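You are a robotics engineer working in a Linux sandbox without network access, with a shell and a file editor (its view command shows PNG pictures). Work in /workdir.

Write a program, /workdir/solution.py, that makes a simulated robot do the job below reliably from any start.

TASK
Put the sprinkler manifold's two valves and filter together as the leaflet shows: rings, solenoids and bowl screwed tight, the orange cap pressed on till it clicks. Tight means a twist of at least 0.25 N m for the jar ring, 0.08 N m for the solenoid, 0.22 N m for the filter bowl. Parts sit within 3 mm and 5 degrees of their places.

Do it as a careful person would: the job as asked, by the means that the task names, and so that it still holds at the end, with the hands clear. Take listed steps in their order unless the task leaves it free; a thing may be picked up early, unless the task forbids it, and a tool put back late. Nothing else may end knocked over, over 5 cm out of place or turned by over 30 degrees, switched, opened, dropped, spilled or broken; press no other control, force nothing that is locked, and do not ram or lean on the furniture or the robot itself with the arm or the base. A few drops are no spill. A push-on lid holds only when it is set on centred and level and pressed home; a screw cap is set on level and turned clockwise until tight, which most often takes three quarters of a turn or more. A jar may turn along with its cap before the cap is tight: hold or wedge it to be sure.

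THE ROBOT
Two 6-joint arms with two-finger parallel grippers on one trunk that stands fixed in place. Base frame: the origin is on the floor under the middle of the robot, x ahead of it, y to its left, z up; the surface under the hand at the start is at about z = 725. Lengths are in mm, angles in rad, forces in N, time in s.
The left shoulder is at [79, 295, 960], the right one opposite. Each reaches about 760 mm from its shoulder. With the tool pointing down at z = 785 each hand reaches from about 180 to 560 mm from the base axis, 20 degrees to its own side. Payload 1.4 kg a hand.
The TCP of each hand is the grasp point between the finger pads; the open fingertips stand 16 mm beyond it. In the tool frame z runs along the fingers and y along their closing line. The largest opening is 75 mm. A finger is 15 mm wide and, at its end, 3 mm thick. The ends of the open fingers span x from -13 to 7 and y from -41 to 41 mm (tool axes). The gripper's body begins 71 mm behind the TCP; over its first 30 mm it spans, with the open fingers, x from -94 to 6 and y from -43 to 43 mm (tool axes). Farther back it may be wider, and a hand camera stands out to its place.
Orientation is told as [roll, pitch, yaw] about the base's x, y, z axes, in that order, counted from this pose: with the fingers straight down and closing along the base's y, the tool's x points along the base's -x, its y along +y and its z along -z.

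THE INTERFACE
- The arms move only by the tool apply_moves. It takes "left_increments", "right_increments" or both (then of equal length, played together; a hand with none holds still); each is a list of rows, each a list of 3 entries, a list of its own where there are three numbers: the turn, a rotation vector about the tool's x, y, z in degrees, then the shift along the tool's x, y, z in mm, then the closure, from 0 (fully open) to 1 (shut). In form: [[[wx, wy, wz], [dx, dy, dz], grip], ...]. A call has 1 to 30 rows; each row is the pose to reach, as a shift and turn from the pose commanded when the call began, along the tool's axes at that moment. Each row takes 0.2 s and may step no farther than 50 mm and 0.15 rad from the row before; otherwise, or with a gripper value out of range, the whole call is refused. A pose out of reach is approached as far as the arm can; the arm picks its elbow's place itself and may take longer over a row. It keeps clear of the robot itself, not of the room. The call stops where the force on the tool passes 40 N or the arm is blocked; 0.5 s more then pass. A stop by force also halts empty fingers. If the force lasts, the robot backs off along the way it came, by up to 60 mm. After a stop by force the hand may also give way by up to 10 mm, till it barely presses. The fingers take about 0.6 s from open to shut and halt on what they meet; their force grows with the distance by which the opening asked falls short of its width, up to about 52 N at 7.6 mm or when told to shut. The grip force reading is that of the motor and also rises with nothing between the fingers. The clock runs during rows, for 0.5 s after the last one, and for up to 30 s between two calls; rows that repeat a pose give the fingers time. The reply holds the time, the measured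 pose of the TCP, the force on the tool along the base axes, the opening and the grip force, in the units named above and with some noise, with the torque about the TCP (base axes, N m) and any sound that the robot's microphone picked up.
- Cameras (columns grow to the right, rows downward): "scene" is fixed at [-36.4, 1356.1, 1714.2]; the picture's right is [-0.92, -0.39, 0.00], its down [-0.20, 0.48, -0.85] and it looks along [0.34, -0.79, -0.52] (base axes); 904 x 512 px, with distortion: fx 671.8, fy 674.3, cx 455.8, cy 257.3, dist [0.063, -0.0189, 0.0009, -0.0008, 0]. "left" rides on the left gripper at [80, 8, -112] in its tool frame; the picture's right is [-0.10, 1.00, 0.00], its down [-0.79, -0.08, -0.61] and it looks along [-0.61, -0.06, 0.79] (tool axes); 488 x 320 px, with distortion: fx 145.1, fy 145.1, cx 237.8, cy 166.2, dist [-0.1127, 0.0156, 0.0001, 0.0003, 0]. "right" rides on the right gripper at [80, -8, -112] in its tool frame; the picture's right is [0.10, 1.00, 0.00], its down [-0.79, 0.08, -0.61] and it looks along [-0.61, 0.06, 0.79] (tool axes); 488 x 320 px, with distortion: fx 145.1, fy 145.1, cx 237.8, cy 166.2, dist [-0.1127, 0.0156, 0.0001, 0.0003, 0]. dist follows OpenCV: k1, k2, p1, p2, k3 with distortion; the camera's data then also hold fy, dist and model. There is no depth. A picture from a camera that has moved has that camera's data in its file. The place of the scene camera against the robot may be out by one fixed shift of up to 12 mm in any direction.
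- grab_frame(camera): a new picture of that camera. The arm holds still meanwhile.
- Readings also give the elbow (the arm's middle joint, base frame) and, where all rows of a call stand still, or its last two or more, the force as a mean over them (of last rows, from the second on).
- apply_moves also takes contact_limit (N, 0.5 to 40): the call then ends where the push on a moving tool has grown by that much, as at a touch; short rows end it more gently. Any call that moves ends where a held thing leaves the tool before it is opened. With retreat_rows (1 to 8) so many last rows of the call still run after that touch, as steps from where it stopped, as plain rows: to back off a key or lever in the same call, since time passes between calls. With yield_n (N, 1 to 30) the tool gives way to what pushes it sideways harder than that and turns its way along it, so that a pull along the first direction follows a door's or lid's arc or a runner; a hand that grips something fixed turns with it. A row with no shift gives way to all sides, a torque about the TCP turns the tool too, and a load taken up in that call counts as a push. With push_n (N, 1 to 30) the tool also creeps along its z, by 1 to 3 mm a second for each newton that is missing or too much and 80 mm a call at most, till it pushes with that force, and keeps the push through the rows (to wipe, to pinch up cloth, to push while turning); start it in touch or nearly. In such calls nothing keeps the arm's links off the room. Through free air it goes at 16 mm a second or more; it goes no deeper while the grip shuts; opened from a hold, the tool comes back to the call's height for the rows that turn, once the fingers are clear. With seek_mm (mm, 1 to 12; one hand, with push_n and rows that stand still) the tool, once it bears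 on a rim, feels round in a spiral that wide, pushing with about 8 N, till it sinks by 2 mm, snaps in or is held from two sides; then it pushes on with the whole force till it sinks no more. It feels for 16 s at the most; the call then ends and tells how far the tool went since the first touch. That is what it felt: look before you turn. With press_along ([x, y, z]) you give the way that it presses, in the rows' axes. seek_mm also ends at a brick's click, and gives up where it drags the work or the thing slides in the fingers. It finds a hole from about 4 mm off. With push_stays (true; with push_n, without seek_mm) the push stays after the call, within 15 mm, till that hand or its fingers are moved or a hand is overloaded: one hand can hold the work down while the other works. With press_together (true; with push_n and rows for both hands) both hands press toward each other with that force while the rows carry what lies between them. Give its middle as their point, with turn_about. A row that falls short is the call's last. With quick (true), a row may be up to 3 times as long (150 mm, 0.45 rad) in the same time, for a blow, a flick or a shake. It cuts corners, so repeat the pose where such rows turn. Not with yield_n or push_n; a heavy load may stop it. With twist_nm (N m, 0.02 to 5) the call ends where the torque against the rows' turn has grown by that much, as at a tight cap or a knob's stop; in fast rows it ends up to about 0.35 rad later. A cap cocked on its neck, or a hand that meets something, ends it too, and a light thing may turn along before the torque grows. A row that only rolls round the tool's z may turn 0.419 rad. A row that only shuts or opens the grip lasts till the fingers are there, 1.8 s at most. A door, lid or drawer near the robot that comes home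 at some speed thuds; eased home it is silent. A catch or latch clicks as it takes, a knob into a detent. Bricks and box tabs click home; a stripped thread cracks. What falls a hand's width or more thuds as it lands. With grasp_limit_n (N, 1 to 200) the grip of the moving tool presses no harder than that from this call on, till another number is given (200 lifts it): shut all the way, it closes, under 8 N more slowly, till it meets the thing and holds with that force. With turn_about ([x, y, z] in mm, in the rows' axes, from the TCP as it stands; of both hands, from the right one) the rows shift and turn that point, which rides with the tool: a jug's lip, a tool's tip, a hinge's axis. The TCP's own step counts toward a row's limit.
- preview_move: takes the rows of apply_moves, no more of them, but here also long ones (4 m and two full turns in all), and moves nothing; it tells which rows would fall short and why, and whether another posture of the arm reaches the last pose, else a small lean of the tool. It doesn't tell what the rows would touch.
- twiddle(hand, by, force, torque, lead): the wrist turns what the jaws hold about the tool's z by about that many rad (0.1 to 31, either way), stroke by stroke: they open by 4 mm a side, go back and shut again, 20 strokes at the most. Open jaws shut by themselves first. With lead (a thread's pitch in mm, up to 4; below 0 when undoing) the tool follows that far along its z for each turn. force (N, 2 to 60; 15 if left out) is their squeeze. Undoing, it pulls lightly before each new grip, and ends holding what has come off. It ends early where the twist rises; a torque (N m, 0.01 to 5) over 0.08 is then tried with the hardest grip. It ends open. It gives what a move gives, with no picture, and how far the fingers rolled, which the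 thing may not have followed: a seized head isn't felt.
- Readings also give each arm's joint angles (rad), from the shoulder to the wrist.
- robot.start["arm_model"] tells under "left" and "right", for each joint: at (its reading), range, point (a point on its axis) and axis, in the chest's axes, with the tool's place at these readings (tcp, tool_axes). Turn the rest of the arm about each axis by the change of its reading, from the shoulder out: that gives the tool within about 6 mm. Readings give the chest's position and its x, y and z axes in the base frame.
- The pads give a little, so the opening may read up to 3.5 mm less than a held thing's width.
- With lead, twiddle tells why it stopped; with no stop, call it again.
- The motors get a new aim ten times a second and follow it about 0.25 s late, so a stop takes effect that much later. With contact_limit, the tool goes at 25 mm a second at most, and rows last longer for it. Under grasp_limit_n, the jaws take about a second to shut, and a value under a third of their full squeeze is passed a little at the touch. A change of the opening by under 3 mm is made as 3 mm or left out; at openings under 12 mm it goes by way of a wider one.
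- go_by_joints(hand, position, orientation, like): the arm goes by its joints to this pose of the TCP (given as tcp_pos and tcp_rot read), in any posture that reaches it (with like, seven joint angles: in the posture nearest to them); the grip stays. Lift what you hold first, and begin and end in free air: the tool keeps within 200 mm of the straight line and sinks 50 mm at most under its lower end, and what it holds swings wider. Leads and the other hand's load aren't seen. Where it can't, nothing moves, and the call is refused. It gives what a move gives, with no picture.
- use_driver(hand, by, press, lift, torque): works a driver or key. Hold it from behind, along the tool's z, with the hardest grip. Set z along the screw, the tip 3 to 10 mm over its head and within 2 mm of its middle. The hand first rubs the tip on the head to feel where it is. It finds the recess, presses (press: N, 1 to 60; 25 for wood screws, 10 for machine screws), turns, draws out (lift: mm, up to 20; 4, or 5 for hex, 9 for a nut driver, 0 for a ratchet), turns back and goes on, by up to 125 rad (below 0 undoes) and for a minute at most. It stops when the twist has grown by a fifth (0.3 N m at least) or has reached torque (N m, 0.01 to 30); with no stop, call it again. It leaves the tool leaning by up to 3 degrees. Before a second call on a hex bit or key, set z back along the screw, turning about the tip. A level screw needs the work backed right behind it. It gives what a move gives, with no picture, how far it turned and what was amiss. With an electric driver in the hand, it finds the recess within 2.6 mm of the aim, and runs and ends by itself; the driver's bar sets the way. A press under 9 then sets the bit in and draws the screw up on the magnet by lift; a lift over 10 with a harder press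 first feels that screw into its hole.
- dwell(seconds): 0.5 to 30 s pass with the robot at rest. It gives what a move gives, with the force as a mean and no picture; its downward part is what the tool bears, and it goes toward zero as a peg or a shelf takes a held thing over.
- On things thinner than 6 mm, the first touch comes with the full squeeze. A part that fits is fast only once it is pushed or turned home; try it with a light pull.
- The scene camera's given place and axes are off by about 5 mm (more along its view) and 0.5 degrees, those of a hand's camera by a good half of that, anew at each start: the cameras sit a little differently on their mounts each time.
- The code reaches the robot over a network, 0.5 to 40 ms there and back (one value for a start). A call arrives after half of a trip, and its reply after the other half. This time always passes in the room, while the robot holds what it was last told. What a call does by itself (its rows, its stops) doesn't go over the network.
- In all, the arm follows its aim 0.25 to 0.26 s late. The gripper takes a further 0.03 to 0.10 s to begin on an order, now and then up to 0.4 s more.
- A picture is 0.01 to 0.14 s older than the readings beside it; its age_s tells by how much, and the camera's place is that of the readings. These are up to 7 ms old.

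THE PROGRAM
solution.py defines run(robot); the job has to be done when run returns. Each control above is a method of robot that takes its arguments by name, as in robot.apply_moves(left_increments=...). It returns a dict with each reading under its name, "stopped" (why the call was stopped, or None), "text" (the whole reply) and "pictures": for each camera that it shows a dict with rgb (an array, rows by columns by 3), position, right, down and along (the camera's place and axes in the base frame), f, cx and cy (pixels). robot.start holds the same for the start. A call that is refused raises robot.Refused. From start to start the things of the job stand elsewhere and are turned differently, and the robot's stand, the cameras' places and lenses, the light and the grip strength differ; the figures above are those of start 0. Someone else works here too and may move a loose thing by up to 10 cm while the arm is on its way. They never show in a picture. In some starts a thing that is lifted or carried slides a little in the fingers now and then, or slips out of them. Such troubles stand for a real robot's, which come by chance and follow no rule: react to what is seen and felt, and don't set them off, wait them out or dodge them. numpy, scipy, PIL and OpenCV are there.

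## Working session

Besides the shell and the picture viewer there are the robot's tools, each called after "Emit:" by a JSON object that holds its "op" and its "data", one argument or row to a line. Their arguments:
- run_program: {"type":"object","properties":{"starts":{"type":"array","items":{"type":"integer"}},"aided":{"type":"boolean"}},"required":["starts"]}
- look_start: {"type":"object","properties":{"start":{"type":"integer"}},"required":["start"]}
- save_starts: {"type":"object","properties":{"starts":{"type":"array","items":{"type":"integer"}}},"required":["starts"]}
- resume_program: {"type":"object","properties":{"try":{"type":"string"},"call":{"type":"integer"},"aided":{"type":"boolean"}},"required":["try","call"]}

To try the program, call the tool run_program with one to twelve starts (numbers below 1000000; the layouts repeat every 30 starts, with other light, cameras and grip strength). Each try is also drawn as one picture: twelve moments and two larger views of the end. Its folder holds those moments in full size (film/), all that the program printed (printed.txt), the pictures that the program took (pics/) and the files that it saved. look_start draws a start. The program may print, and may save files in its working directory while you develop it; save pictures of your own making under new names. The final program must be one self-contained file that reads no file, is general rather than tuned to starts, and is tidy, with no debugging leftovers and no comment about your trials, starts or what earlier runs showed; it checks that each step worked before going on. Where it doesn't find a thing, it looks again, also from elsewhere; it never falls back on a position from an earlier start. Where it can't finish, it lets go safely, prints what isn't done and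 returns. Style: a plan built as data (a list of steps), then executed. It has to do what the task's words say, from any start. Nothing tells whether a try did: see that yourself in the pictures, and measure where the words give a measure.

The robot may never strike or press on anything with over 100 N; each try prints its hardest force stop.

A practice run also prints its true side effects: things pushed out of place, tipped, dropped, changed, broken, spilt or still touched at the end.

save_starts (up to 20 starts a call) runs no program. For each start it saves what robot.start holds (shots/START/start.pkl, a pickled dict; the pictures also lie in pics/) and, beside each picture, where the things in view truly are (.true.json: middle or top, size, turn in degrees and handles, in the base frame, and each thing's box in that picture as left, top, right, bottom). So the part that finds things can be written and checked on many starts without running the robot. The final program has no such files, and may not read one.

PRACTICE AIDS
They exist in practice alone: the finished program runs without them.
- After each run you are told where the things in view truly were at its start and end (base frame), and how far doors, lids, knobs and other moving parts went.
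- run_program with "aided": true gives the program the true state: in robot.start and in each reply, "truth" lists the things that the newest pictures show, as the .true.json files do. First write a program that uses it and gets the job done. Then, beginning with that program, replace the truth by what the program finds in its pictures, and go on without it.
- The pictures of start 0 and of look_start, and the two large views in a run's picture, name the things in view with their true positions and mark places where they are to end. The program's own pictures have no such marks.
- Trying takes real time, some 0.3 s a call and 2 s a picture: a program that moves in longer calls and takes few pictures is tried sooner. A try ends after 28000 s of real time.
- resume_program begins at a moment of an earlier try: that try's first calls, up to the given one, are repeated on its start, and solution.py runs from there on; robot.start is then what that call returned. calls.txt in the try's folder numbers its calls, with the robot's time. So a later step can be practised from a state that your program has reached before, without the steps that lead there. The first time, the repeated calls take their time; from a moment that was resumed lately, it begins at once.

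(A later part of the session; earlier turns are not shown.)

```bash
cd /workdir; cat src/e_arm.py; cat src/i_skills.py
```

```text
# ---------------------------------------------------------------- the arms

SIDES = {"left": 1, "right": -1}
FINGERS_DOWN = np.diag([-1., 1, -1])
# Each joint: where it sits on the link before, its axis and its angle at a reading of zero.
LINKS = [((0, 0, 0), Z, 0), ((20, 0, 0), Y, 0), ((0, 0, 264), Y, -np.pi / 2),
         ((245, 0, 60), Y, -np.pi / 2), ((0, 0, -74), X, 0), ((0, 0, 0), Z, 0)]
FLANGE = frame(FINGERS_DOWN, (-44, 0, -166.3))
MASSES = [(1, (0, 0, 132), 1.4), (2, (120, 0, 50), 1.), (3, (20, 0, -50), .45),
          (4, (0, 0, -30), .4), (5, (-5, 0, -80), .7)]
LOWEST = np.array([-2.5, -1.535, .55, -1.535, -1.535, -2.059])
HIGHEST = np.array([2.5, 2.059, 3.054, 1.535, 1.535, 2.059])
STIFFNESS = np.array([500, 350, 500, 25, 12, 30])      # N m/rad
FULL_OPENING = 75
# A finger along the tool's z: (z, its edge toward -x, its thickness). Its other edge is at x = 6.5.
FINGER = np.array([(-58, -75, 22.6), (-48, -65, 22.6), (-32, -48.5, 15.1), (-12, -30, 6.5),
                   (2, -16.5, 3.9), (16, -6, 2)])
# The fingers' and the motor's outline as the hand's camera sees it: (x, y from the pad, z).
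FINGER_OUTLINE = [[(-52.7, 2.5, -36.2), (-34.1, 1.2, -16.2), (-17.8, -.1, .8), (-5.3, -.4, 12.8)],
                  [(7, 1.8, 13.3), (6.9, 3.9, 1.8), (6.7, 6.5, -12.2), (6.5, 15.1, -32.2),
                   (6.5, 22.6, -50.2), (7.9, 22.6, -62.2)]]
MOTOR_OUTLINE = [(-43.4, 28.9, -97.2), (-39.9, 27.9, -132.2)]
FINGER_SHAPES = [Box((-75, 7), (0, 24 * s), (-60, 15), BLACK, slopes=[((-.72, 0, .69), 15.5), ((0, .95 * s, .3), 7)])
                 for s in (1, -1)]
PALM = [(Box((-94, 8), (-48, 48), (-90, -58), BLACK), frame()),
        (Lathe([(0, -270, BLACK), (31, -270), (31, -84), (0, -84)]), shift(-44)),
        (Box((0, 106), (-24, 24), (-160, -118), BLACK), frame())]

# Balls (x, y, z, radius) at the hand's corners, and the front top edge (x, z) of the trunk's crossbar from a shoulder.
HAND_CORNERS = np.array([(x, y, z, 29) for x, y, z in product((-86, -2), (-40, 40), (-76, -95))]
                        + [(x, y, z, 0) for x, y, z in product((76, 100), (-18, 18), (-110, -134))]
                        + [(0, 39, 15, 11), (0, -39, 15, 11), (-44, 0, -166, 31)])
CROSSBAR = (102, -96)


def link_frames(angles, shoulder):
    """The frames of the six links and of the tool."""
    frames = [shoulder]
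    for i, (place, axis, zero) in enumerate(LINKS):
        frames.append(frames[-1] @ frame(turn(axis, angles[..., i] + zero), place))
    return frames[1:] + [frames[-1] @ FLANGE]


def joint_angles(tool, shoulder):
    """The angles that put the tool at a pose; NaN out of reach."""
    wrist = inverse(shoulder) @ tool @ inverse(FLANGE)
    x, y, z = np.moveaxis(wrist[..., :3, 3], -1, 0)
    swing = np.arctan2(y, x)
    rest = turn(Z, -swing) @ wrist[..., :3, :3]
    pitch = np.arctan2(rest[..., 0, 2], rest[..., 2, 2])
    out, up = np.hypot(x, y) - 20 + 74 * np.sin(pitch), z + 74 * np.cos(pitch)
    upper, lower = 264, np.hypot(245, 60)
    cosine = (out ** 2 + up ** 2 - upper ** 2 - lower ** 2) / (2 * upper * lower)
    bend = np.where(abs(cosine) < 1.05, np.arccos(np.clip(cosine, -1, 1)), np.nan)
    lift = np.arctan2(out, up) - np.arctan2(lower * np.sin(bend), upper + lower * cosine)
    elbow = bend + np.arctan2(60, 245)
    return np.stack([swing, lift, elbow, (pitch - lift - elbow + 2 * np.pi) % (2 * np.pi) - np.pi,
                     np.arcsin(np.clip(-rest[..., 1, 2], -1, 1)),
                     np.arctan2(rest[..., 1, 0], rest[..., 1, 1])], -1)


def gravity_torques(angles):
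    frames = link_frames(np.nan_to_num(angles), frame())
    torques = np.zeros(np.shape(angles))
    for link, place, mass in MASSES:
        centre = (frames[link] @ np.r_[place, 1])[..., :3]
        for j in range(1, link + 1):
            lever, axis = centre - frames[j][..., :3, 3], frames[j][..., :3, :3] @ LINKS[j][1]
            torques[..., j] += 9.81e-3 * mass * (lever[..., 0] * axis[..., 1] - lever[..., 1] * axis[..., 0])
    return torques


def slack(angles):
    """The least distance of the joints from their limits and, at 200 mm to the rad, of the hand
    from the trunk; -1 out of reach."""
    beyond = carry(link_frames(angles, frame())[-1], HAND_CORNERS[:, :3])[..., ::2] - CROSSBAR
    room = norm(np.maximum(beyond, 0)) + np.minimum(beyond.max(-1), 0) - HAND_CORNERS[:, 3]
    return np.nan_to_num(np.concatenate([angles - LOWEST, HIGHEST - angles, room / 200], -1).min(-1), nan=-1)


def tool_pose(place, heading=0., tilt=0.):
    """The fingers point down, then are tilted up toward the heading."""
    return frame(turn(Z, heading) @ turn(Y, -np.asarray(tilt)) @ FINGERS_DOWN, place)


def finger_balls(opening):
    """Balls (x, y, z, radius) that stand for the two fingers."""
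    balls = []
    for z in (14.8, 10, 4, -3, -11, -20, -30, -41, -52):
        edge, thick = (np.interp(z, FINGER[:, 0], FINGER[:, i]) for i in (1, 2))
        radius = min(thick / 2, 4)
        count = int((6.5 - edge) / (radius + 5)) + 2
        for x, y in product(np.linspace(edge + radius, 6.5 - radius, count), {radius, thick - radius}):
            balls += [(x, s * (opening / 2 + y), z, radius) for s in (1, -1)]
    return np.array(balls)


def hand_balls(opening):
    """Balls for the fingers, the palm, the motor, the camera and its bracket."""
    palm = np.stack(grid(np.linspace(-86, -2, 7), np.linspace(-40, 40, 6), (-76, -95), [9]), 1)
    motor = np.stack(grid([-44], [0], (-115, -140, -166), [36]), 1)
    camera = np.stack(grid((76, 88, 100), (-18, -6, 6, 18), (-110, -122, -134), [6]), 1)
    bracket = np.stack(grid((0, 20, 40, 60), [0], [-135], [17]), 1)
    return np.vstack([finger_balls(opening), palm, motor, camera, bracket])


class Calibration:
    """Where a hand's camera truly is, given the joints' readings: a Kalman filter over the errors
    of the shoulder's place, of the joints' zeros, their sag and their play, and of the camera's seat."""
    BASE, ZERO, SAG, PLAY, SEAT = (slice(i, i + 6) for i in range(0, 30, 6))

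    def __init__(self, shoulder, mount):
        self.shoulder, self.mount = shoulder, mount
        self.sigma = np.r_[[.8 * DEG] * 3, 18, 18, 5, [1.7 * DEG] * 6, np.array([.01, .3, .3, .6, .6, .6]) * DEG,
                           np.array([.07, .08, .1, .2, .2, .15]) * DEG, [.4 * DEG] * 3, 2, 2, 3.5]
        self.state, self.covariance = np.zeros(30), np.diag(self.sigma ** 2)

    def ends(self, state):
        return self.shoulder @ twist(state[..., self.BASE]), twist(state[..., self.SEAT]) @ self.mount

    def bent(self, angles, state):
        angles = angles + state[..., self.ZERO] + state[..., self.PLAY]
        return angles + state[..., self.SAG] * gravity_torques(angles)

    def camera(self, angles, state=None):
        state = self.state if state is None else state
        shoulder, seat = self.ends(state)
        return link_frames(self.bent(angles, state), shoulder)[-1] @ seat

    def angles(self, camera):
        """The readings at which the camera is at a pose."""
        shoulder, seat = self.ends(self.state)
        true = joint_angles(camera @ inverse(seat), shoulder)
        return true - self.state[self.ZERO] - self.state[self.PLAY] - self.state[self.SAG] * gravity_torques(true)

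    def travel(self, change):
        """What was known of the joints' play fades as they move."""
        kept = np.ones(30)
        kept[self.PLAY] = np.exp(-abs(change) / .05 - norm(change) / .5)
        self.state *= kept
        self.covariance = self.covariance * np.outer(kept, kept) + np.diag((1 - kept ** 2) * self.sigma ** 2)

    def loosen(self, play):
        """The board may have slid on the table."""
        self.covariance[self.BASE, self.BASE] += spread((0, 0, play / 600), (play, play, 0))

    def slopes(self, angles):
        """How the camera twists about its own place with each error."""
        here, steps = self.camera(angles), self.sigma * 1e-3
        there = self.camera(angles, self.state + np.diag(steps))
        return np.c_[rotvec(there[:, :3, :3] @ here[:3, :3].T), there[:, :3, 3] - here[:3, 3]].T / steps

    def doubt(self, angles):
        slopes = self.slopes(angles)
        return slopes @ self.covariance @ slopes.T

    def learn(self, angles, camera, noise):
        before = self.state
        for _ in range(3):
            here, slopes = self.camera(angles), self.slopes(angles)
            gain = self.covariance @ slopes.T @ np.linalg.inv(slopes @ self.covariance @ slopes.T + noise)
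            miss = untwist(camera @ inverse(here), here[:3, 3]) + slopes @ (self.state - before)
            self.state = before + gain @ miss
        covariance = self.covariance - gain @ slopes @ self.covariance
        self.covariance = (covariance + covariance.T) / 2


class Arm:
    """One arm, moved in true poses of its tool."""

    def __init__(self, robot, hand):
        self.robot, self.hand, self.side = robot, hand, SIDES[hand]
        self.shoulder = shift(*np.add(robot.start["chest position"], (60, 300 * self.side, 0)))
        self.reply = robot.start
        self.command = self.reading
        self.readings = joint_angles(self.reading, self.shoulder)
        self.mount = inverse(self.reading) @ View(robot.start["pictures"][hand]).pose
        self.calibration = Calibration(self.shoulder, self.mount)
        self.closure, self.adrift = 0., True
        self.part = self.width = None   # what is held, and the opening with which
        self.hold = None                # the held part's pose in the tool's frame
        self.holds = []                 # the same as it was gripped and as it was last seen to have slid
        self.mishaps = []               # joint readings at which the present step has gone wrong

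    def __getitem__(self, name):
        return self.reply[f"{self.hand}_{name}"]

    @property
    def reading(self):
        return frame(Rotation.from_euler("xyz", self["tcp_rot"]).as_matrix() @ FINGERS_DOWN, self["tcp_pos"])

    @property
    def pose(self):
        return self.tool_at(self.readings)

    @property
    def aim(self):
        return self.tool_at(joint_angles(self.command, self.shoulder))

    def tool_at(self, angles):
        return self.calibration.camera(angles) @ inverse(self.mount)

    def angles_for(self, tool):
        return self.calibration.angles(tool @ self.mount)

    def dislike(self, angles):
        """A cost for coming back to where things have gone wrong."""
        return sum(2 * np.exp(-(norm(np.nan_to_num(angles) - mishap) / .4) ** 2) for mishap in self.mishaps)

    def bodies(self, tool):
        half = self["opening"] / 2
        return placed(tool, PALM + [(shape, shift(y=s * half)) for shape, s in zip(FINGER_SHAPES, (1, -1))])

    def link_balls(self, angles):
        """Centres of balls of about 40 mm radius along the arm, from the elbow to the wrist."""
        frames = link_frames(angles, self.shoulder)
        return np.concatenate([carry(frames[2], [(x, 0, 55) for x in range(0, 250, 49)]),
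                               carry(frames[3], [(20, 0, -40), (40, 0, -74)])], -2)

    def take_in(self, reply):
        self.reply = reply
        angles = joint_angles(self.reading, self.shoulder)
        self.calibration.travel(angles - self.readings)
        self.readings = angles

    def go_by_joints(self, command):
        """The only move that sets the commanded pose outright."""
        orientation = Rotation.from_matrix(command[:3, :3] @ FINGERS_DOWN).as_euler("xyz")
        self.take_in(self.robot.go_by_joints(hand=self.hand, position=command[:3, 3].tolist(),
                                             orientation=orientation.tolist()))
        self.command, self.adrift = command, False

    def play(self, commands, **options):
        """Run through poses as the robot reads them; tell whether the arm got to the end."""
        for first in range(0, len(commands), 30):
            steps = inverse(self.command) @ commands[first:first + 30]
            rows = [[(rotvec(s[:3, :3]) / DEG).tolist(), s[:3, 3].tolist(), self.closure] for s in steps]
            self.take_in(self.robot.apply_moves(**{self.hand + "_increments": rows}, **options))
            stopped = self.reply["stopped"] or ""
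            if "out of reach" in self.reply["text"] and not stopped:
                stopped, self.adrift = "out of reach", True
            stopped and "torque" not in stopped and note("stopped", self.hand, stopped[:90])  #dbg
            self.command = self.reading if stopped else commands[first + len(steps) - 1]
            if self.part and (self["opening"] < self.width / 3 or "left the tool" in stopped):
                part, self.part = self.part, None
                part.pose = self.pose @ self.hold
                raise Slipped(f"the {part.kind.name} slipped out of the fingers")
            if stopped:
                return False
        return True

    def check_reach(self, path):
        if np.isnan(path).any() or slack(path).min() < min(slack(self.readings), 0) - .03:
            raise Trouble("a move is out of reach")

    def follow(self, path, pace=30, **options):
        """Run along a list of joint readings, at most pace mm a row, starting and ending gently."""
        pace = np.repeat(np.broadcast_to(pace, len(path)), 12)
        self.check_reach(np.asarray(path))
        path = np.vstack([joint_angles(self.command, self.shoulder), path])
        share = np.linspace(0, len(path) - 1, len(pace) + 1)
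        path = np.stack([np.interp(share, np.arange(len(path)), a) for a in path.T], 1)
        poses = link_frames(path, self.shoulder)[-1]
        turns = norm(rotvec(poses[1:, :3, :3] @ np.swapaxes(poses[:-1, :3, :3], 1, 2)))
        rows = np.r_[0, np.cumsum(np.maximum(norm(np.diff(poses[:, :3, 3], axis=0)) / pace, turns / .11) + 1e-6)]
        speeds = np.ones(int(rows[-1]) + 2)
        speeds[[0, -1]] = .5
        marks = np.cumsum(speeds) / speeds.sum() * rows[-1]
        angles = np.stack([np.interp(marks, rows, a) for a in path.T], 1)
        return self.play(link_frames(angles, self.shoulder)[-1], **options)

    def through(self, tools, **options):
        """Run through true poses, one a row unless they are far apart."""
        angles = self.angles_for(np.asarray(tools))
        self.check_reach(angles)
        commands = [self.command]
        for command in link_frames(angles, self.shoulder)[-1]:
            step = untwist(command @ inverse(commands[-1]), commands[-1][:3, 3])
            commands.extend(between(commands[-1], command, int(max(norm(step[:3]) / .145, norm(step[3:]) / 40)) + 1))
        return self.play(np.array(commands[1:]), **options)

    def straight(self, tool, pace=10, **options):
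        start = self.aim
        count = int(norm(tool[:3, 3] - start[:3, 3]) / 10) + 2
        return self.follow(self.angles_for(between(start, tool, count)), pace, **options)

    def give(self, angles, point, force):
        """How far the soft joints give when the hand pushes on a point with a force."""
        frames = link_frames(angles, self.shoulder)
        torques = [f[:3, :3] @ link[1] @ np.cross(point - f[:3, 3], force) for f, link in zip(frames, LINKS)]
        return np.array(torques) / 1000 / STIFFNESS

    def set_opening(self, opening):
        self.closure = float(np.clip(1 - opening / FULL_OPENING, 0, 1))
        self.play(np.array([self.command]))

    def squeeze(self, force, down_to=0):
        self.closure = 1 - down_to / FULL_OPENING
        self.play(np.array([self.command] * 2), grasp_limit_n=force)

    def lag(self, point):
        """How far a point that rides with the hand is behind where it was sent."""
        return carry(self.aim @ inverse(self.pose), point) - point

    def find_fingers(self, views):
        """Measure the camera's place on the hand by the outline of the open fingers."""
        lines = [np.add(line, (0, FULL_OPENING / 2, 0)) for line in FINGER_OUTLINE] + [np.array(MOTOR_OUTLINE)]
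        share = np.linspace(.12, .88, 7)[:, None]
        sides = [(a * [1, s, 1], b * [1, s, 1])[::s] for line in lines for a, b in zip(line, line[1:]) for s in (1, -1)]
        points = np.vstack([a + share * (b - a) for a, b in sides])
        directions = np.repeat([unit(b - a) for a, b in sides], len(share), 0)
        colours = np.repeat([[(28, 28, 28)], [(110, 110, 100)]], len(points), 1).astype(float)
        motion = frame()
        for reach in (8, 5, 3):
            found = [Edges(v, carry(v.pose @ inverse(self.mount) @ motion, points),
                           directions @ (v.pose @ inverse(self.mount))[:3, :3].T,
                           np.full(len(points), 3.), reach, colours) for v in views]
            slopes = np.vstack([e.slopes(e.view.eye) @ np.kron(np.eye(2), e.view.pose[:3, :3]) for e in found])
            in_camera = inverse(self.mount) @ motion @ self.mount
            x = fit_edges(found, slopes, untwist(inverse(in_camera), np.zeros(3)),
                          spread(.3 * DEG, 2.5) / len(views), reach)[0]
            motion = self.mount @ twist(x) @ in_camera @ inverse(self.mount)
        note("fingers", self.hand, untwist(motion, np.zeros(3)) * ([57] * 3 + [1] * 3))  #dbg
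        self.mount = inverse(motion) @ self.mount
# ---------------------------------------------------------------- taking and setting down

def refit(bench, part, views, doubt, centre=None, reaches=(5, 3)):
    """Fit a part's pose to pictures; tell the share of its outline that was found."""
    centre = part.middle if centre is None else centre
    motion, _, share = fit_bodies(views, [part.body], bench.all_but(part), centre, doubt, reaches)
    note("refit", part.kind.name, len(views), untwist(motion, part.middle) * ([57] * 3 + [1] * 3), share)  #dbg
    part.pose = motion @ part.pose
    return share


def tool_for(target, hold, near):
    """The tool's pose that brings a held part to the target, rolled to be most like another."""
    m = target[:3, :3].T @ near[:3, :3] @ hold[:3, :3]
    return target @ frame(turn(Z, np.arctan2(m[1, 0] - m[0, 1], m[0, 0] + m[1, 1]))) @ inverse(hold)


def home_in(arm, tool, point, away, across, height=1., bias=np.zeros(6), tries=4):
    """Come to a pose from one side, again and again, till what the joints' friction leaves of
    the way is made up for. The miss is judged at a point; the correction is returned."""
    for attempt in range(tries):
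        aim = twist(bias, point) @ tool
        if attempt:
            arrived = arm.through([moved(aim, k * away + s * tool[:3, 1])
                                   for k, s in ((.7, 0), (1, 2), (1, 0), (.65, 0), (.3, 0), (0, 0), (0, 0))])
        else:
            arrived = arm.straight(aim, 7)
        if not arrived:
            raise Trouble("the hand was stopped")
        miss = untwist(tool @ inverse(arm.pose), point)
        note("miss", miss * ([57] * 3 + [1] * 3))  #dbg
        if norm(miss[3:]) > 11:
            raise Trouble("the hand is held back")
        if norm(miss[3:5]) < across and abs(miss[5]) < height or attempt == tries - 1:
            return bias + np.r_[np.zeros(5), miss[5]] / 2
        bias = np.clip(bias + np.clip(miss, -3, 3) * (.8 if attempt < 1 else .55), -8, 8)


def clear_of(bench, arm, tool, openings, wanted, way=None):
    """The nearest pose on the fingers' straight way out of a pose at which they have room."""
    backs = moved(tool, np.arange(25, 106, 10)[:, None] * (way_out(tool) if way is None else way))
    angles, obstacles = arm.angles_for(backs), bench.obstacles()
    room, apart = np.min([bench.rooms(arm, angles, obstacles, opening) for opening in openings], 0).T
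    return backs[np.where((slack(angles) > .02) & (apart > -25), np.minimum(room, wanted), -np.inf).argmax()]


def come_near(bench, arm, tool, opening):
    bench.park(bench.other(arm))
    arm.set_opening(opening)
    bench.travel(arm, clear_of(bench, arm, tool, [opening], 11))


def withdraw(bench, arm):
    arm.straight(clear_of(bench, arm, arm.aim, (0, 25, 50, FULL_OPENING), 7), 8)


def held_at(kind, tool, pose, grip):
    """A part's pose in the tool's frame once the fingers have brought it into their middle."""
    hold = inverse(tool) @ pose @ shift(*kind.shape.middle)
    if abs(hold[1, 2]) > .7:
        return inverse(grip)
    axis = unit(hold[:3, 2] * [1, 0, 1])
    place = hold[:3, 3] * [1, 0, 1] + inverse(grip)[:3, 3] * Y
    return frame(np.stack([np.cross(Y, axis), Y, axis], 1), place) @ shift(*-kind.shape.middle)


def reach_for(bench, part, leg):
    """Bring the open fingers round a part, if it is still there; the grip is returned."""
    grip = inverse(part.pose) @ leg.take
    come_near(bench, leg.arm, leg.take, open_width(leg.radius))
    view = bench.look(leg.arm)
    here, *others = Finder(bench, part.kind, [Evidence(view, bench, (part,))], (part,)).around(part.pose)
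    found(bench, part, here, [view], "reach", others)  #dbg
    best = max([here] + [o for o in others if o.likely and o.worth > 3 * here.worth], key=lambda find: find.worth)
    offset, cosine = Part(part.kind, best.pose).middle - part.middle, best.pose[:3, 2] @ part.axis
    if best.quality + best.share < 0 or norm(offset) > 12 or (abs(cosine) if part.kind.reversible else cosine) < .9:
        raise Missed(f"the {part.kind.name} has moved")
    line = unit(part.middle - view.eye)
    offset -= line * (offset @ line)
    if norm(offset) > 2.5:
        # Where the pictures disagree, the one from this hand tells best where the fingers must go.
        part.pose = moved(part.pose, offset)
        refit(bench, part, [view], spread(.3 * DEG, (1, 1, 1 + norm(offset) / 2), along(line)[:3, :3]))
    else:
        refit(bench, part, part.views + [view], spread(.3 * DEG, (1, 1, .3)))
    tool, part.views = part.pose @ grip, []
    home_in(leg.arm, tool, tool[:3, 3], 6 * way_out(tool), 1.3, .9, tries=3)
    return grip


def grasp(bench, part, leg):
    """Shut the fingers on a part; its pose in the tool's frame is returned."""
    arm, kind = leg.arm, part.kind
    grip = reach_for(bench, part, leg)
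    arm.squeeze(kind.squeeze)
    note("shut", arm["opening"], 2 * leg.radius, arm["gripper_force"])  #dbg
    if not max(2 * leg.radius - 5, 1) < arm["opening"] < 2 * leg.radius + 2:
        raise Missed(f"the fingers missed the {kind.name}")
    bench.look(arm)
    return held_at(kind, arm.pose, part.pose, grip)


def take(bench, part, leg):
    arm, hold = leg.arm, grasp(bench, part, leg)
    arm.part, arm.width, arm.hold, arm.holds = part, arm["opening"], hold, [hold]
    part.handled, part.seated, part.corrections = True, False, 0
    if not arm.straight(moved(arm.aim, 22 * Z), 6):
        raise Trouble(f"the {part.kind.name} does not come away")


def unseat(bench, part):
    """On its stand a soft ring's wall cannot be got at. It is pinched across and worked up and
    sideways, twisting to and fro, so that it comes to lie askew."""
    part.pose = frame(EYE, part.middle - part.kind.shape.middle)
    _, leg = Stance(bench, Grips(pinches(part.kind)), part.pose, bench.obstacles(part)).best(3)
    if leg is None:
        raise Trouble(f"no way to take the {part.kind.name}")
    arm, share = leg.arm, np.arange(1, 71) / 70
    reach_for(bench, part, leg)
    arm.squeeze(7, 2 * leg.radius - 8)
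    aside = arm.aim[:3, 1] * bench.random.choice((-1, 1))
    turns = np.outer(np.arccos(np.cos(14 * np.pi * share)) / np.pi, -20 * DEG * Z)
    tools = twist(np.c_[turns, np.outer(share, 14 * Z) + np.outer(share ** 2, 10 * aside)], part.middle) @ arm.aim
    for stroke in np.split(tools, 7):
        arm.through(stroke)
    arm.set_opening(open_width(leg.radius))
    withdraw(bench, arm)


def check_hold(bench, arm, views, doubtful=False):
    """Measure the held part. It is taken to sit as it was gripped, unless the pictures are clearly
    better met if it has slid between the pads or, where in doubt, swung about the closing line."""
    part, tool, others = arm.part, arm.pose, bench.all_but(arm.part)
    doubtful = doubtful and part.kind is not CAP    # it is too stubby for a swing to show
    slips = [(0, 0, 0, 4 * np.cos(a), 0, 4 * np.sin(a)) for a in np.arange(6) * 60 * DEG]
    slips += [(0, swing * DEG, 0, 0, 0, 0) for swing in (-12, 0, 12) if doubtful]
    guesses = [(hold, .5, .5, 0) for hold in arm.holds]
    guesses += [(hold, 3 if doubtful else 1.5, 2, 3 if doubtful else 6) for hold in twist(np.array(slips), 8 * Z) @ arm.holds[0]]
    guesses += [(moved(arm.holds[0], -drop * tool[2, :3] * (1 - Y)), 1.5, 2, 13)
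                for drop in np.arange(9, part.kind.length / 3.5, 4.5)]
    fits = []
    for hold, swing, slide, margin in guesses:
        doubt = spread(np.array([.5, swing, .5]) * DEG, (slide, .6, slide), tool[:3, :3])
        motion = fit_bodies(views, [(part.kind.shape, tool @ hold)], others, carry(tool, 8 * Z), doubt, (4 + bool(margin), 3))[0]
        pose = motion @ tool @ hold
        fits.append((outline_met(views, (part.kind.shape, pose), others) - margin, margin, pose))
    _, slid, part.pose = max(fits, key=lambda fit: fit[0])
    arm.hold = inverse(tool) @ part.pose
    arm.holds[1:] = [arm.hold] if slid else arm.holds[1:]
    note("hold", np.array([f[0] for f in fits]).round(), "SLID" if slid else "", untwist(arm.hold @ inverse(arm.holds[0]), 8 * Z)[[1, 3, 4, 5]] * [57, 1, 1, 1])  #dbg
    mark(bench, part, views)  #dbg


def watch(bench, arm, point):
    """Bring the other hand's camera to where it sees a point from the side."""
    watcher = bench.other(arm)
    own = unit((point - (arm.pose @ arm.mount)[:3, 3]) * [1, 1, 0])
    choices = []
    for cost, tool in islice(bench.viewpoints(watcher, point, 160, 35 * DEG, -30 * DEG * watcher.side), 30):
        sight = unit((point - (tool @ watcher.mount)[:3, 3]) * [1, 1, 0])
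        choices.append((cost + 3 * (sight @ own) ** 2, tool))
    if not choices:
        return []
    bench.travel(watcher, min(choices, key=lambda choice: choice[0])[1])
    return [watcher]


def loosen_grip(arm, room=1):
    """Take the strain off the arm and open the fingers."""
    arm.through([arm.pose])
    arm.set_opening(open_width(arm["opening"] / 2 + room))


def let_go(arm):
    part, arm.part = arm.part, None
    part.pose = arm.pose @ arm.hold
    loosen_grip(arm, 1 + part.kind.soft)


def set_down(bench, leg):
    arm, part = leg.arm, leg.arm.part
    bench.travel(arm, moved(tool_for(leg.target, arm.hold, leg.put), 20 * Z))
    check_hold(bench, arm, [bench.look(arm)])
    arm.straight(moved(tool_for(leg.target, arm.hold, leg.put), -3.5 * Z), 5)
    let_go(arm)
    part.pose = frame(leg.target[:3, :3], np.r_[part.pose[:2, 3], leg.target[2, 3]])
    withdraw(bench, arm)


def put_back(bench, leg, origin):
    """Return the held part to where it was taken from, as it is held now or else as it was gripped."""
    arm = leg.arm
    with suppress(Trouble):
        arm.straight(clear_of(bench, arm, arm.pose, [arm["opening"]], 6, Z), 5)
    bench.park(bench.other(arm))
    if bench.route(arm, moved(tool_for(origin, arm.hold, leg.take), 20 * Z)) is None:
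        arm.hold, arm.holds = arm.holds[0], arm.holds[:1]
    set_down(bench, replace(leg, put=leg.take, target=origin))
```

```bash
cd /workdir; cat src/f_bench.py; cat src/c_model.py
```

```text
# ---------------------------------------------------------------- the bench: looking and getting about

LINK = Lathe([(0, -40, MIRROR), (42, -40), (42, 40), (0, 40)])
UNSEEN = [(Box((-300, 230), (-360, 360), (-12, 95)), frame())]
CAMERA_NOISE = spread(.03 * DEG, .12)


def find_board(pictures):
    """The board's rough pose: a wooden oblong with a dark middle, on green, in the fixed camera."""
    view, cell = View(pictures["scene"]), 4
    xs, ys = np.arange(100, 1100, cell), np.arange(-800, 700, cell)
    pixels = view.project(np.stack(grid(xs, ys, [BOARD_TOP]), 1))
    red, green, blue = np.log(view.sample(pixels) + 10).T
    warmth = np.clip(2 * red - green - blue, -.2, .8) * view.shows(pixels)
    top = np.dstack([warmth.reshape(len(xs), -1), .5 * np.clip(green, 3.8, 4.8).reshape(len(xs), -1)])
    best = (-np.inf, None)
    for heading in np.arange(-24, 25, 3) * DEG:
        x, y, _ = (np.stack(grid(np.arange(-65, 66), np.arange(-100, 101), [0]), 1) * cell @ turn(Z, heading)).T
        wood = (abs(x) < BOARD_HALF[0]) & (abs(y) < BOARD_HALF[1])
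        dark = (abs(x - 35) < 48) & (abs(y) < 122)
        rim = (abs(x + 15) < BOARD_HALF[0] + 15) & (abs(y) < BOARD_HALF[1] + 20) & ~wood
        wood &= ~dark
        pattern = np.stack([wood / wood.sum() - .6 * rim / rim.sum() - .4 * dark / dark.sum(),
                            .4 * wood / wood.sum() - .4 * dark / dark.sum()], 1).reshape(131, 201, 2)
        score = cv2.matchTemplate(top.astype(np.float32), pattern.astype(np.float32), cv2.TM_CCORR)
        i, j = np.unravel_index(score.argmax(), score.shape)
        if score[i, j] > best[0]:
            best = score[i, j], frame(turn(Z, heading), (xs[i + 65], ys[j + 100], BOARD_TOP))
    return best[1]


def likeness(seen, expected):
    ratio = np.log((seen + 12) / (expected + 12))
    light = ratio.mean(-1, keepdims=True)
    return np.exp(-.5 * ((light[..., 0] / .45) ** 2 + (norm(ratio - light) / .18) ** 2))


def search(score, mean, covariance, rounds, draws, random):
    """The cross-entropy method: draw, keep the best and draw again around them."""
    for _ in range(rounds):
        tries = np.vstack([mean, random.multivariate_normal(mean, covariance, draws, method="eigh")])
        scores = score(tries)
        best = tries[np.argsort(-scores)[:draws // 8]]
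        mean, covariance = best[:draws // 16].mean(0), .2 * covariance + .9 * np.cov(best.T)
    return best[0], scores.max()


@cache
def part_balls(kind):
    """Balls along the rims and flanks of a part."""
    balls = []
    for radius, _, low, high in kind.shape.drums:
        z, a = grid(np.linspace(low + 1, high - 1, int((high - low) / 14) + 2),
                    np.linspace(0, 2 * np.pi, int(radius / 2) + 4, endpoint=False))
        balls.append(np.c_[(radius - 1) * np.cos(a), (radius - 1) * np.sin(a), z, 1 + 0 * z])
    return np.vstack(balls)


class Bench:
    """What is known of the board, the manifold, the parts and the two arms."""

    def __init__(self, robot):
        self.robot = robot
        self.arms = [Arm(robot, hand) for hand in SIDES]
        self.board = find_board(robot.start["pictures"])
        self.manifold, self.manifold_doubt = self.board, spread(0, 0)
        self.parts, self.surveyed = [], False
        self.goodwill = 0.      # toward faint finds; it grows as a part is sought in vain
        self.loosen(.6)
        self.random = np.random.default_rng(0)

    def other(self, arm):
        return self.arms[arm is self.arms[0]]

    def missing(self, kind):
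        return kind.count - sum(part.kind is kind for part in self.parts)

    def loosen(self, play):
        """The manifold may have shifted between its cleats, and the board on the table."""
        self.manifold_doubt = self.manifold_doubt + spread((1e-5, 1e-5, play / 150), (play, play, 1e-3))
        for arm in self.arms:
            arm.calibration.loosen(play)

    def fixture(self, *skipped):
        """The board, the manifold and the parts that are fitted to it."""
        return (placed(self.board, BOARD) + placed(self.manifold, MANIFOLD)
                + [p.body for p in self.parts if p.port and p not in skipped])

    def scenery(self, *skipped):
        """The table and the loose parts."""
        skipped += tuple(arm.part for arm in self.arms)
        return placed(self.board, TABLE) + [p.body for p in self.parts if not p.port and p not in skipped]

    def all_but(self, *skipped):
        return self.fixture(*skipped) + self.scenery(*skipped)

    def arm_bodies(self, arm):
        return arm.bodies(arm.pose) + [(LINK, shift(*p)) for p in arm.link_balls(arm.readings)]

    def obstacles(self, *skipped):
        return self.all_but(*skipped) + placed(self.board, SURROUNDINGS + ([] if self.surveyed else UNSEEN))

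    def on_floor(self, points):
        """The places on the board or the table below some points."""
        local = carry(inverse(self.board), points)
        local[..., 2] = np.where((abs(local[..., :2]) < BOARD_HALF).all(-1), 0, -BOARD_THICK)
        return carry(self.board, local)

    def on_top(self, points):
        """The places where things would land if they fell at some points."""
        eye = self.board[:3, 3] + 1e5 * Z
        rays = unit(points - eye)
        return eye + rays * cast(placed(self.board, TABLE) + self.fixture(), eye, rays)[0][:, None]

    # ---- looking

    def look(self, arm):
        """Take a picture with a hand's camera, and find the camera's pose by the fixture."""
        view = View(self.robot.grab_frame(camera=arm.hand)["pictures"][arm.hand])
        expected = view.pose = arm.calibration.camera(arm.readings)
        doubt = arm.calibration.doubt(arm.readings) + CAMERA_NOISE
        others = self.scenery() + [(a.part.body[0], a.pose @ a.hold) for a in self.arms if a.part]
        view.hands = arm.bodies(arm.pose) + self.arm_bodies(self.other(arm))
        view.balance(self.fixture() + others)
        fits = []
        for more, wanted in ((0, .33), (4, .25), (15, 0)):
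            fits.append((*self.fit_camera(arm, view, expected, doubt + spread(more * DEG / 5, more), others), more))
            if max(fit[0] for fit in fits) > wanted:
                break
        share, pose, manifold_motion, before, after, more = max(fits, key=lambda fit: fit[0] - fit[-1] / 300)
        view.trusted = share > .25
        view.pose = pose if view.trusted else expected
        if view.trusted:
            for each in self.arms:
                each.calibration.loosen(more * (share > fits[0][0] + .1))
            # What the picture alone says is what the fit has gained over the prediction.
            stiffness = np.linalg.inv(before[:6, :6])
            noise = np.linalg.inv(np.linalg.inv(after[:6, :6]) - .9999 * stiffness)
            step = untwist(pose @ inverse(expected), expected[:3, 3])
            seen = twist(step + noise @ stiffness @ step, expected[:3, 3]) @ expected
            arm.calibration.learn(arm.readings, seen, noise + CAMERA_NOISE)
            self.shift_manifold(manifold_motion, after[6:, 6:])
        view.hands[:len(PALM) + 2] = arm.bodies(view.pose @ inverse(arm.mount))
        seen_by(self, arm, view, locals())  #dbg
        return view

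    def fit_camera(self, arm, view, expected, doubt, others):
        """Fit the camera and the manifold together: the share of the outline that was found, the
        camera's pose, the manifold's motion, and the doubt about both before and after."""
        view.pose, middle = expected, self.manifold[:3, 3]
        before = np.block([[doubt, np.zeros((6, 6))], [np.zeros((6, 6)), self.manifold_doubt]])
        blur = view.focal[0] * np.sqrt(np.trace(doubt[:3, :3]) + np.trace(doubt[3:, 3:]) / 200 ** 2)
        if blur > 6:
            self.place_roughly(view, doubt, others)
        for reach in (8, 5, 3) if blur > 4 else (5, 3):
            view.hands[:len(PALM) + 2] = arm.bodies(view.pose @ inverse(arm.mount))
            edges = find_edges(view, self.fixture(), others, reach)
            if edges is None:
                return 0, expected, frame(), before, before
            slopes = np.c_[-edges.slopes(view.eye), edges.slopes(middle) * (edges.owners >= len(BOARD))[:, None]]
            prior = np.r_[untwist(expected @ inverse(view.pose), view.eye), np.zeros(6)]
            x, information, share = fit_edges([edges], slopes, prior, before * 3, reach)
            view.pose = twist(x[:6], view.eye) @ view.pose
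        return share, view.pose, twist(x[6:], middle), before, np.linalg.inv(information / 3 + np.linalg.inv(before))

    def shift_manifold(self, motion, doubt):
        self.manifold, self.manifold_doubt = motion @ self.manifold, doubt
        for part in self.parts:
            if part.port:
                part.pose = motion @ part.pose

    def place_roughly(self, view, doubt, others):
        """Bring the camera near its pose by the colours of the board, the manifold and the table."""
        pixels = view.pixels(6)
        rays = view.rays(pixels)
        depth, colours, _ = cast(self.fixture() + others, view.eye, rays)
        free = cast(view.hands, view.eye, rays)[2] < 0
        mask = np.zeros(view.image.shape[:2], np.float32)
        mask[tuple(pixels[free].astype(int).T[::-1])] = 1
        mask = cv2.dilate(mask, np.ones((6, 6)))
        points = view.eye + rays * np.minimum(depth, 1e4)[:, None]
        near = (abs(carry(inverse(self.board), points) + [40, 0, 0]) < [185, 350, 100]).all(1)
        keep = self.random.permutation(np.flatnonzero(free & near & np.isfinite(colours[:, 0])))[:900]
        soft, stiffness = cv2.GaussianBlur(view.image, None, 1.5), np.linalg.inv(doubt)

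        def score(xs):
            pixels = view.project(carry(inverse(twist(xs, view.eye)), points[keep]))
            shown = view.sample(pixels, mask) * view.shows(pixels)
            return (((likeness(view.sample(pixels, soft), colours[keep]) - .5) * shown).sum(1)
                    - .5 * ((xs @ stiffness) * xs).sum(1))
        if len(keep):
            view.pose = twist(search(score, np.zeros(6), doubt * 1.5, 9, 240, self.random)[0], view.eye) @ view.pose

    # ---- getting about

    def rooms(self, arm, angles, obstacles, opening=None):
        """For each set of angles, how far the arm, with what it holds, is from the obstacles, and
        how much more than 30 mm from the other arm."""
        balls = hand_balls(arm["opening"] if opening is None else opening)
        if arm.part:
            load = part_balls(arm.part.kind)
            balls = np.vstack([balls, np.c_[carry(arm.hold, load[:, :3]), load[:, 3]]])
        links = arm.link_balls(angles)
        points = np.concatenate([carry(arm.tool_at(angles), balls[:, :3]), links], 1)
        radii = np.r_[balls[:, 3], np.full(links.shape[1], 40)]
        return np.c_[gaps(obstacles, points, radii).min(1),
                     gaps(self.arm_bodies(self.other(arm)), points[:, ::5], radii[::5] + 30).min(1)]

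    def room(self, *arguments):
        return self.rooms(*arguments).min(1)

    def detours(self, arm, ends):
        """Corners of ways between two poses: first straight over the bench at some height, then at random."""
        outward = unit((ends[:, :3, 3] - arm.shoulder[:3, 3]) * [1, 1, 0])
        start, stop = angles = arm.angles_for(ends)
        for inward, level in product((.25, -.1), (0, 50, 80, 110, 140, 175, 210)):
            rise = np.maximum(BOARD_TOP + level - ends[:, 2, 3], 0)[:, None] * (level > 0)
            yield start, *arm.angles_for(moved(ends, rise * (Z - inward * outward))), stop
        high = np.c_[angles[:, :1], np.tile(arm.angles_for(self.rest_pose(arm))[1:], (2, 1))]
        for _ in range(80):
            lifted = arm.angles_for(moved(ends, self.random.normal((0, 0, 20), 12, (2, 3))))
            lifted = np.where(slack(lifted)[:, None] > .02, lifted, angles)
            far = lifted + self.random.uniform(.1, 1, (2, 1)) * (high - lifted) + self.random.normal(0, .08, (2, 6))
            yield start, lifted[0], *far, lifted[1], stop

    def route(self, arm, tool):
        """Joint readings that lead to a pose, over whatever stands between, and the room at each; or None."""
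        ends, obstacles = np.array([arm.aim, tool]), self.obstacles()
        wanted = np.minimum(self.rooms(arm, arm.angles_for(ends), obstacles) - 1.5, 14)
        best = (-np.inf, None)
        for number, corners in enumerate(map(np.array, self.detours(arm, ends))):
            if best[0] >= -number / 7 or wanted[1].min() < -2:
                break
            if slack(corners[1:-1]).min() < min(.02, slack(corners[[0, -1]]).min()) or np.isnan(corners).any():
                continue
            path = np.vstack([np.linspace(a, b, int(norm(b - a) / .035) + 2)[1:] for a, b in zip(corners, corners[1:])])
            away = norm(arm.tool_at(path)[:, None, :3, 3] - ends[:, :3, 3])[..., None]
            room = self.rooms(arm, path, obstacles)
            spare = (room - np.minimum((wanted + .15 * away).min(1), 14)).min()
            needed = np.minimum((wanted + .3 * np.maximum(away - 20, 0)).min(1), 4)
            if spare > best[0] and (room > needed).all() and slack(path).min() > min(slack(corners).min(), 0) - .01:
                best = spare, (path, room.min(1))
        number > 7 and note("route", number, best[0], wanted)  #dbg
        return best[1]

    def travel(self, arm, tool, make_way=True):
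        if arm.adrift:
            with suppress(self.robot.Refused):
                arm.go_by_joints(arm.command)
        way, other = self.route(arm, tool), self.other(arm)
        if way is None and make_way and not other.part:
            self.park(other, False)
            way = self.route(arm, tool)
        if way is None:
            arm.mishaps.append(arm.angles_for(tool))
            raise Trouble("no clear way for the arm")
        path, room = way
        if not arm.follow(path, np.clip(1.3 * minimum_filter1d(room, 5), 7, 28 if arm.part else 39)):
            raise Trouble("the arm was stopped on its way")
        arm.adrift = norm(arm.command[:3, 3] - arm.reading[:3, 3]) > 5

    def rest_pose(self, arm):
        return tool_pose(arm.shoulder[:3, 3] + (240, 110 * arm.side, -20), 25 * DEG * arm.side)

    def park(self, arm, make_way=True):
        if norm(arm.pose[:3, 3] - self.rest_pose(arm)[:3, 3]) > 40:
            self.travel(arm, self.rest_pose(arm), make_way)

    def viewpoints(self, arm, target, distance=150, elevation=55 * DEG, aside=0.):
        """Tool poses that show a point, with their costs, the nearest to the wish first."""
        offset = target - arm.shoulder[:3, 3]
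        swing, tilt, below, far = grid(np.arange(-60, 61, 15) * DEG, np.arange(-20, 51, 10) * DEG,
                                       np.array([4, 12, 22]) * DEG, distance * np.array([1, 1.2, 1.45, 1.75, 2.1]))
        heading = np.arctan2(offset[1], offset[0]) + swing
        tools = tool_pose(np.zeros(3), heading, tilt)
        sight = tool_pose(np.zeros(3), heading, tilt + below)[:, :3, 2]
        tools[:, :3, 3] = target - far[:, None] * sight - (tools @ arm.mount)[:, :3, 3]
        angles = arm.angles_for(tools)
        cost = (3 * np.log(far / distance) + 2 * abs(np.pi / 2 - tilt - below - elevation)
                + abs(swing - aside) + abs(below - 12 * DEG) + arm.dislike(angles))
        order = np.argsort(cost)
        order = order[slack(angles[order]) > .1]
        obstacles = self.obstacles()
        for first in range(0, len(order), 25):
            some = order[first:first + 25]
            for i in some[self.room(arm, angles[some], obstacles) > 18]:
                yield cost[i], tools[i]

    def look_at(self, arm, target, **wish):
        for _, tool in self.viewpoints(arm, target, **wish):
            self.travel(arm, tool)
            return self.look(arm)
        raise Trouble("no place to look from")

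    def look_closely(self, target):
        """Two pictures of a place, from different sides."""
        arm = self.arms[int(carry(inverse(self.board), target)[1] < 10)]
        self.park(self.other(arm))
        first = np.sign(target[1] - (arm.pose @ arm.mount)[1, 3]) * 35 * DEG
        return [self.look_at(arm, target, distance=125, elevation=50 * DEG, aside=aside) for aside in (first, -first)]

    def survey(self):
        """Pictures of the whole working area. The first survey also calibrates the hands; later
        ones look from other places."""
        stations = np.array([(-60, 60, 0), (-130, 20, -30), (40, 130, 25), (-170, 160, 25), (-110, 270, -20),
                             (60, 280, -30), (50, 260, 30)])
        views = []
        for arm in self.arms:
            self.park(self.other(arm))
            own = []
            for x, y, aside in stations + self.surveyed * self.random.uniform(-1, 1, stations.shape) * (40, 30, 20):
                target = carry(self.board, (x, y * arm.side, 0))
                own.append(self.look_at(arm, target, distance=220, aside=aside * DEG * arm.side))
            if not self.surveyed:
                arm.find_fingers(own[:4])
            views += [view for view in own if view.trusted]
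        return views
# ---------------------------------------------------------------- the bench and the parts

WOOD, CLOTH, PLATE, CLEAT = (185, 150, 100), (105, 125, 102), (62, 66, 76), (160, 112, 68)
HOUSING, PIPE, LABEL, PEG = (42, 46, 42), (205, 203, 198), (175, 170, 160), (150, 112, 70)
RED, WHITE, GREY, GREEN = (165, 52, 42), (200, 200, 195), (105, 108, 112), (42, 100, 55)
BLACK, YELLOW, MESH, ORANGE = (36, 36, 36), (200, 165, 25), (120, 106, 76), (205, 95, 25)
BLUE, STEEL, HOLE, RUST = (40, 75, 145), (165, 165, 162), (14, 14, 14), (105, 42, 6)
SHADE, MIRROR = (50, 52, 55), (np.nan,) * 3

# The board's frame has its origin in the middle of its top; the manifold's frame is the same
# when it stands midway between its cleats.
BOARD_TOP, BOARD_HALF, BOARD_THICK = 737, (140, 325), 12
PORTS = {"middle valve": (40, 0), "right valve": (40, -86), "filter": (40, 86)}
PEGS = [(-92, 128, 4.7, 6.2), (-92, 80, 4.7, 6.2), (-92, -87.8, 4.1, 13.5),
        (-92, -149.8, 4.1, 13.5), (-8, -286.2, 9.1, 9)]
GASKET_STAND = (-8, -212, 8)


def board_bodies():
    (x, y), here = BOARD_HALF, frame()
    bodies = [(Box((-x, x), (-y, y), (-BOARD_THICK, 0), WOOD, (40, 90, 1)), here),
              (Box((-23.8, -13), (-30, 30), (0, 5.8), CLEAT, (4, 14, 2)), here)]
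    bodies += [(Box((15.3, 75.3), (123 * s, 133.8 * s), (0, 5.8), CLEAT, (14, 4, 2)), here)
               for s in (1, -1)]
    bodies += [(Lathe([(r, 0, PEG), (r, h), (0, h)], 12, 2), shift(x, y)) for x, y, r, h in PEGS]
    socket = Lathe([(8.3, 0, PEG), (8.3, 8.3), (4.1, 8.3, (50, 35, 20)), (4.1, 0), (0, 0)], 16, 2)
    stand = Lathe([(22.5, 0, PEG), (22.5, 8), (19.8, 8), (19.8, 12, CLEAT), (0, 12)], 24, 1)
    return bodies + [(socket, shift(-92, 22)), (socket, shift(-92, -26)),
                     (stand, shift(*GASKET_STAND[:2]))]


VALVE = Lathe([(24.8, 5, HOUSING), (24.8, 50), (21.4, 50), (21.4, 43), (15.4, 43, HOLE), (15.4, 30),
               (8.8, 30), (8.8, 34.8, (130, 130, 128)), (4.6, 34.8, HOLE), (0, 34.8)])
FILTER_HEAD = Lathe([(20.1, 5, HOUSING), (20.1, 33), (24.4, 33), (24.4, 37), (20.1, 37), (20.1, 50),
                     (13.1, 50, HOLE), (13.1, 20), (0, 20)])
MOUTHS = {name: (FILTER_HEAD if name == "filter" else VALVE, shift(*place)) for name, place in PORTS.items()}


def manifold_bodies():
    outlet = Lathe([(0, 0, HOUSING), (14, 0), (14, 11), (12.5, 11), (12.5, 75)], 24)
    pipe = [(0, -109, PIPE), (16, -109)]
    for start in (-64.4, 21.6):
        pipe += [(16, start), (12.6, start), (12.6, start + 42.8), (16, start + 42.8)]
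    pipe = Lathe(pipe + [(16, 107.7), (0, 107.7)], 20, 8)
    bodies = [(Box((-12, 102), (-122, 122), (0, 5), PLATE, (25, 50, 1)), frame()),
              (pipe, frame(turn(X, -90 * DEG), (86.3, 0, 21)))]
    for name, (_, y) in PORTS.items():
        bodies += [MOUTHS[name],
                   (outlet, frame(turn(Y, 90 * DEG), (-9.7, y, 21))),
                   (Box((-6.6, 2.2), (y - 35.2, y - 16.6), (5, 5.2), LABEL, (4, 6, 1)), frame())]
    return bodies


BOARD, MANIFOLD = board_bodies(), manifold_bodies()
TABLE = [(Box((-350, 330), (-600, 600), (-60, -BOARD_THICK), CLOTH), frame())]
# Room that is left to the leaflet behind the board and to the tray and the cloths beside it.
SURROUNDINGS = [(Box((0, 30), (-245, 260), (0, 320)), frame(turn(Y, 15 * DEG), (148, 0, -12))),
                (Box((-165, 135), (365, 650), (-12, 20)), frame()),
                (Box((-175, 100), (378, 650), (-12, 40)), frame()),
                (Box((-200, 300), (-650, -385), (-12, 20)), frame()),
                (Box((-136, 108), (-590, -372), (-12, 50)), frame())]


@dataclass(eq=False)
class Kind:
    """A kind of part. Its frame has the origin at its foot and z along its axis."""
    name: str
    count: int
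    shape: Lathe
    bands: tuple                # where it may be held: (radius, from z, to z)
    squeeze: float              # N
    reversible: bool = False    # both ends are alike
    soft: bool = False
    outline: float = .14        # the least share of its outline that shows as edges

    @property
    def length(self):
        return 2 * self.shape.middle[2]

    @property
    def radius(self):
        return self.shape.corners[:, 0].max()


DIAPHRAGM = Kind("diaphragm", 2, Lathe([
    (0, 0, WHITE), (9, 0), (9, 8, RED), (20.9, 8), (20.9, 11), (9.6, 11, WHITE), (9.6, 19.3),
    (4.55, 19.3), (4.55, 26), (0, 26)]), ((9.6, 11, 19.3),), 15)
SPRING = Kind("spring", 2, Lathe([
    (5.3, 0, STEEL), (6.8, 0), (6.8, 18), (5.3, 18), (5.3, 0)], 24), ((6.8, 0, 18),), 30, True)
BONNET = Kind("bonnet", 2, Lathe([
    (0, 20, SHADE), (13, 20), (13, 0, GREY), (20.9, 0), (20.9, 6), (16.3, 6), (16.3, 28.3),
    (12.4, 28.3), (12.4, 46), (8.2, 46, SHADE), (8.2, 37, HOLE), (0, 37)]),
    ((16.3, 6, 28.3), (12.4, 28.3, 46)), 30)
RING = Kind("jar ring", 2, Lathe([
    (25.3, 0, GREEN), (29.4, 0), (29.4, 17.5), (16.9, 17.5), (16.9, 15, (20, 45, 25)), (25.3, 15),
    (25.3, 0)]), ((29.4, 0, 17.5),), 28)
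PLUNGER = Kind("plunger", 2, Lathe([
    (0, 0, STEEL), (3, 0), (4, 1, MIRROR), (4, 29, STEEL), (3, 30), (0, 30)], 16),
    ((4, 1, 29),), 45, True, outline=.4)
SOLENOID = Kind("solenoid", 2, Lathe([
    (0, 6, HOLE), (4.4, 6), (4.4, 0, BLACK), (7.4, 0), (7.4, 8.5), (12.55, 8.5),
    (12.55, 20.4, YELLOW), (12.55, 37, BLACK), (12.55, 46), (0, 46)], 32), ((12.55, 8.5, 46),), 25)
GASKET = Kind("gasket", 1, Lathe([
    (20.5, 0, BLUE), (25.1, 0), (25.1, 3.8), (20.5, 3.8), (20.5, 0)]), (), 15, True, True)
SCREEN = Kind("filter screen", 1, Lathe([
    (9.9, 0, YELLOW), (12.65, 0), (12.65, 7), (12.3, 7, MESH), (12.3, 63, YELLOW), (12.65, 63),
    (12.65, 70), (9.9, 70, BLACK), (9.9, 0)], 32, 8), ((12.65, 0, 70),), 30, True, outline=.1)
BOWL = Kind("filter bowl", 1, Lathe([
    (0, 70, HOLE), (16, 70), (16, 15), (21, 15), (21, 0, BLACK), (24.1, 0), (24.1, 17.8), (18.9, 17.8),
    (18.9, 78), (15, 80), (7.5, 80), (7.5, 91), (0, 91)], 40, 8), ((18.9, 17.8, 78),), 40)
CAP = Kind("orange cap", 1, Lathe([
    (0, 12, RUST), (8, 12), (8, 0, ORANGE), (11.8, 0), (11.8, 15), (0, 15)], 32),
    ((11.8, 0, 15),), 35)
KINDS = [RING, DIAPHRAGM, CAP, GASKET, BONNET, BOWL, SOLENOID, SCREEN, SPRING, PLUNGER]     # the plainest first


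@dataclass(eq=False)
class Part:
    kind: Kind
    pose: np.ndarray
    port: str = None            # where it is fitted
    handled: bool = False       # it has been in a hand, so it is no trick of the light
    seated: bool = False        # it was felt to go into its place
    tight: bool = False
    corrections: int = 0        # how often it has been set straight in its place
    views: list = field(default_factory=list)   # pictures of it where it lies now

    @property
    def body(self):
        return self.kind.shape, self.pose

    @property
    def middle(self):
        return carry(self.pose, self.kind.shape.middle)

    @property
    def axis(self):
        return self.pose[:3, 2]
```

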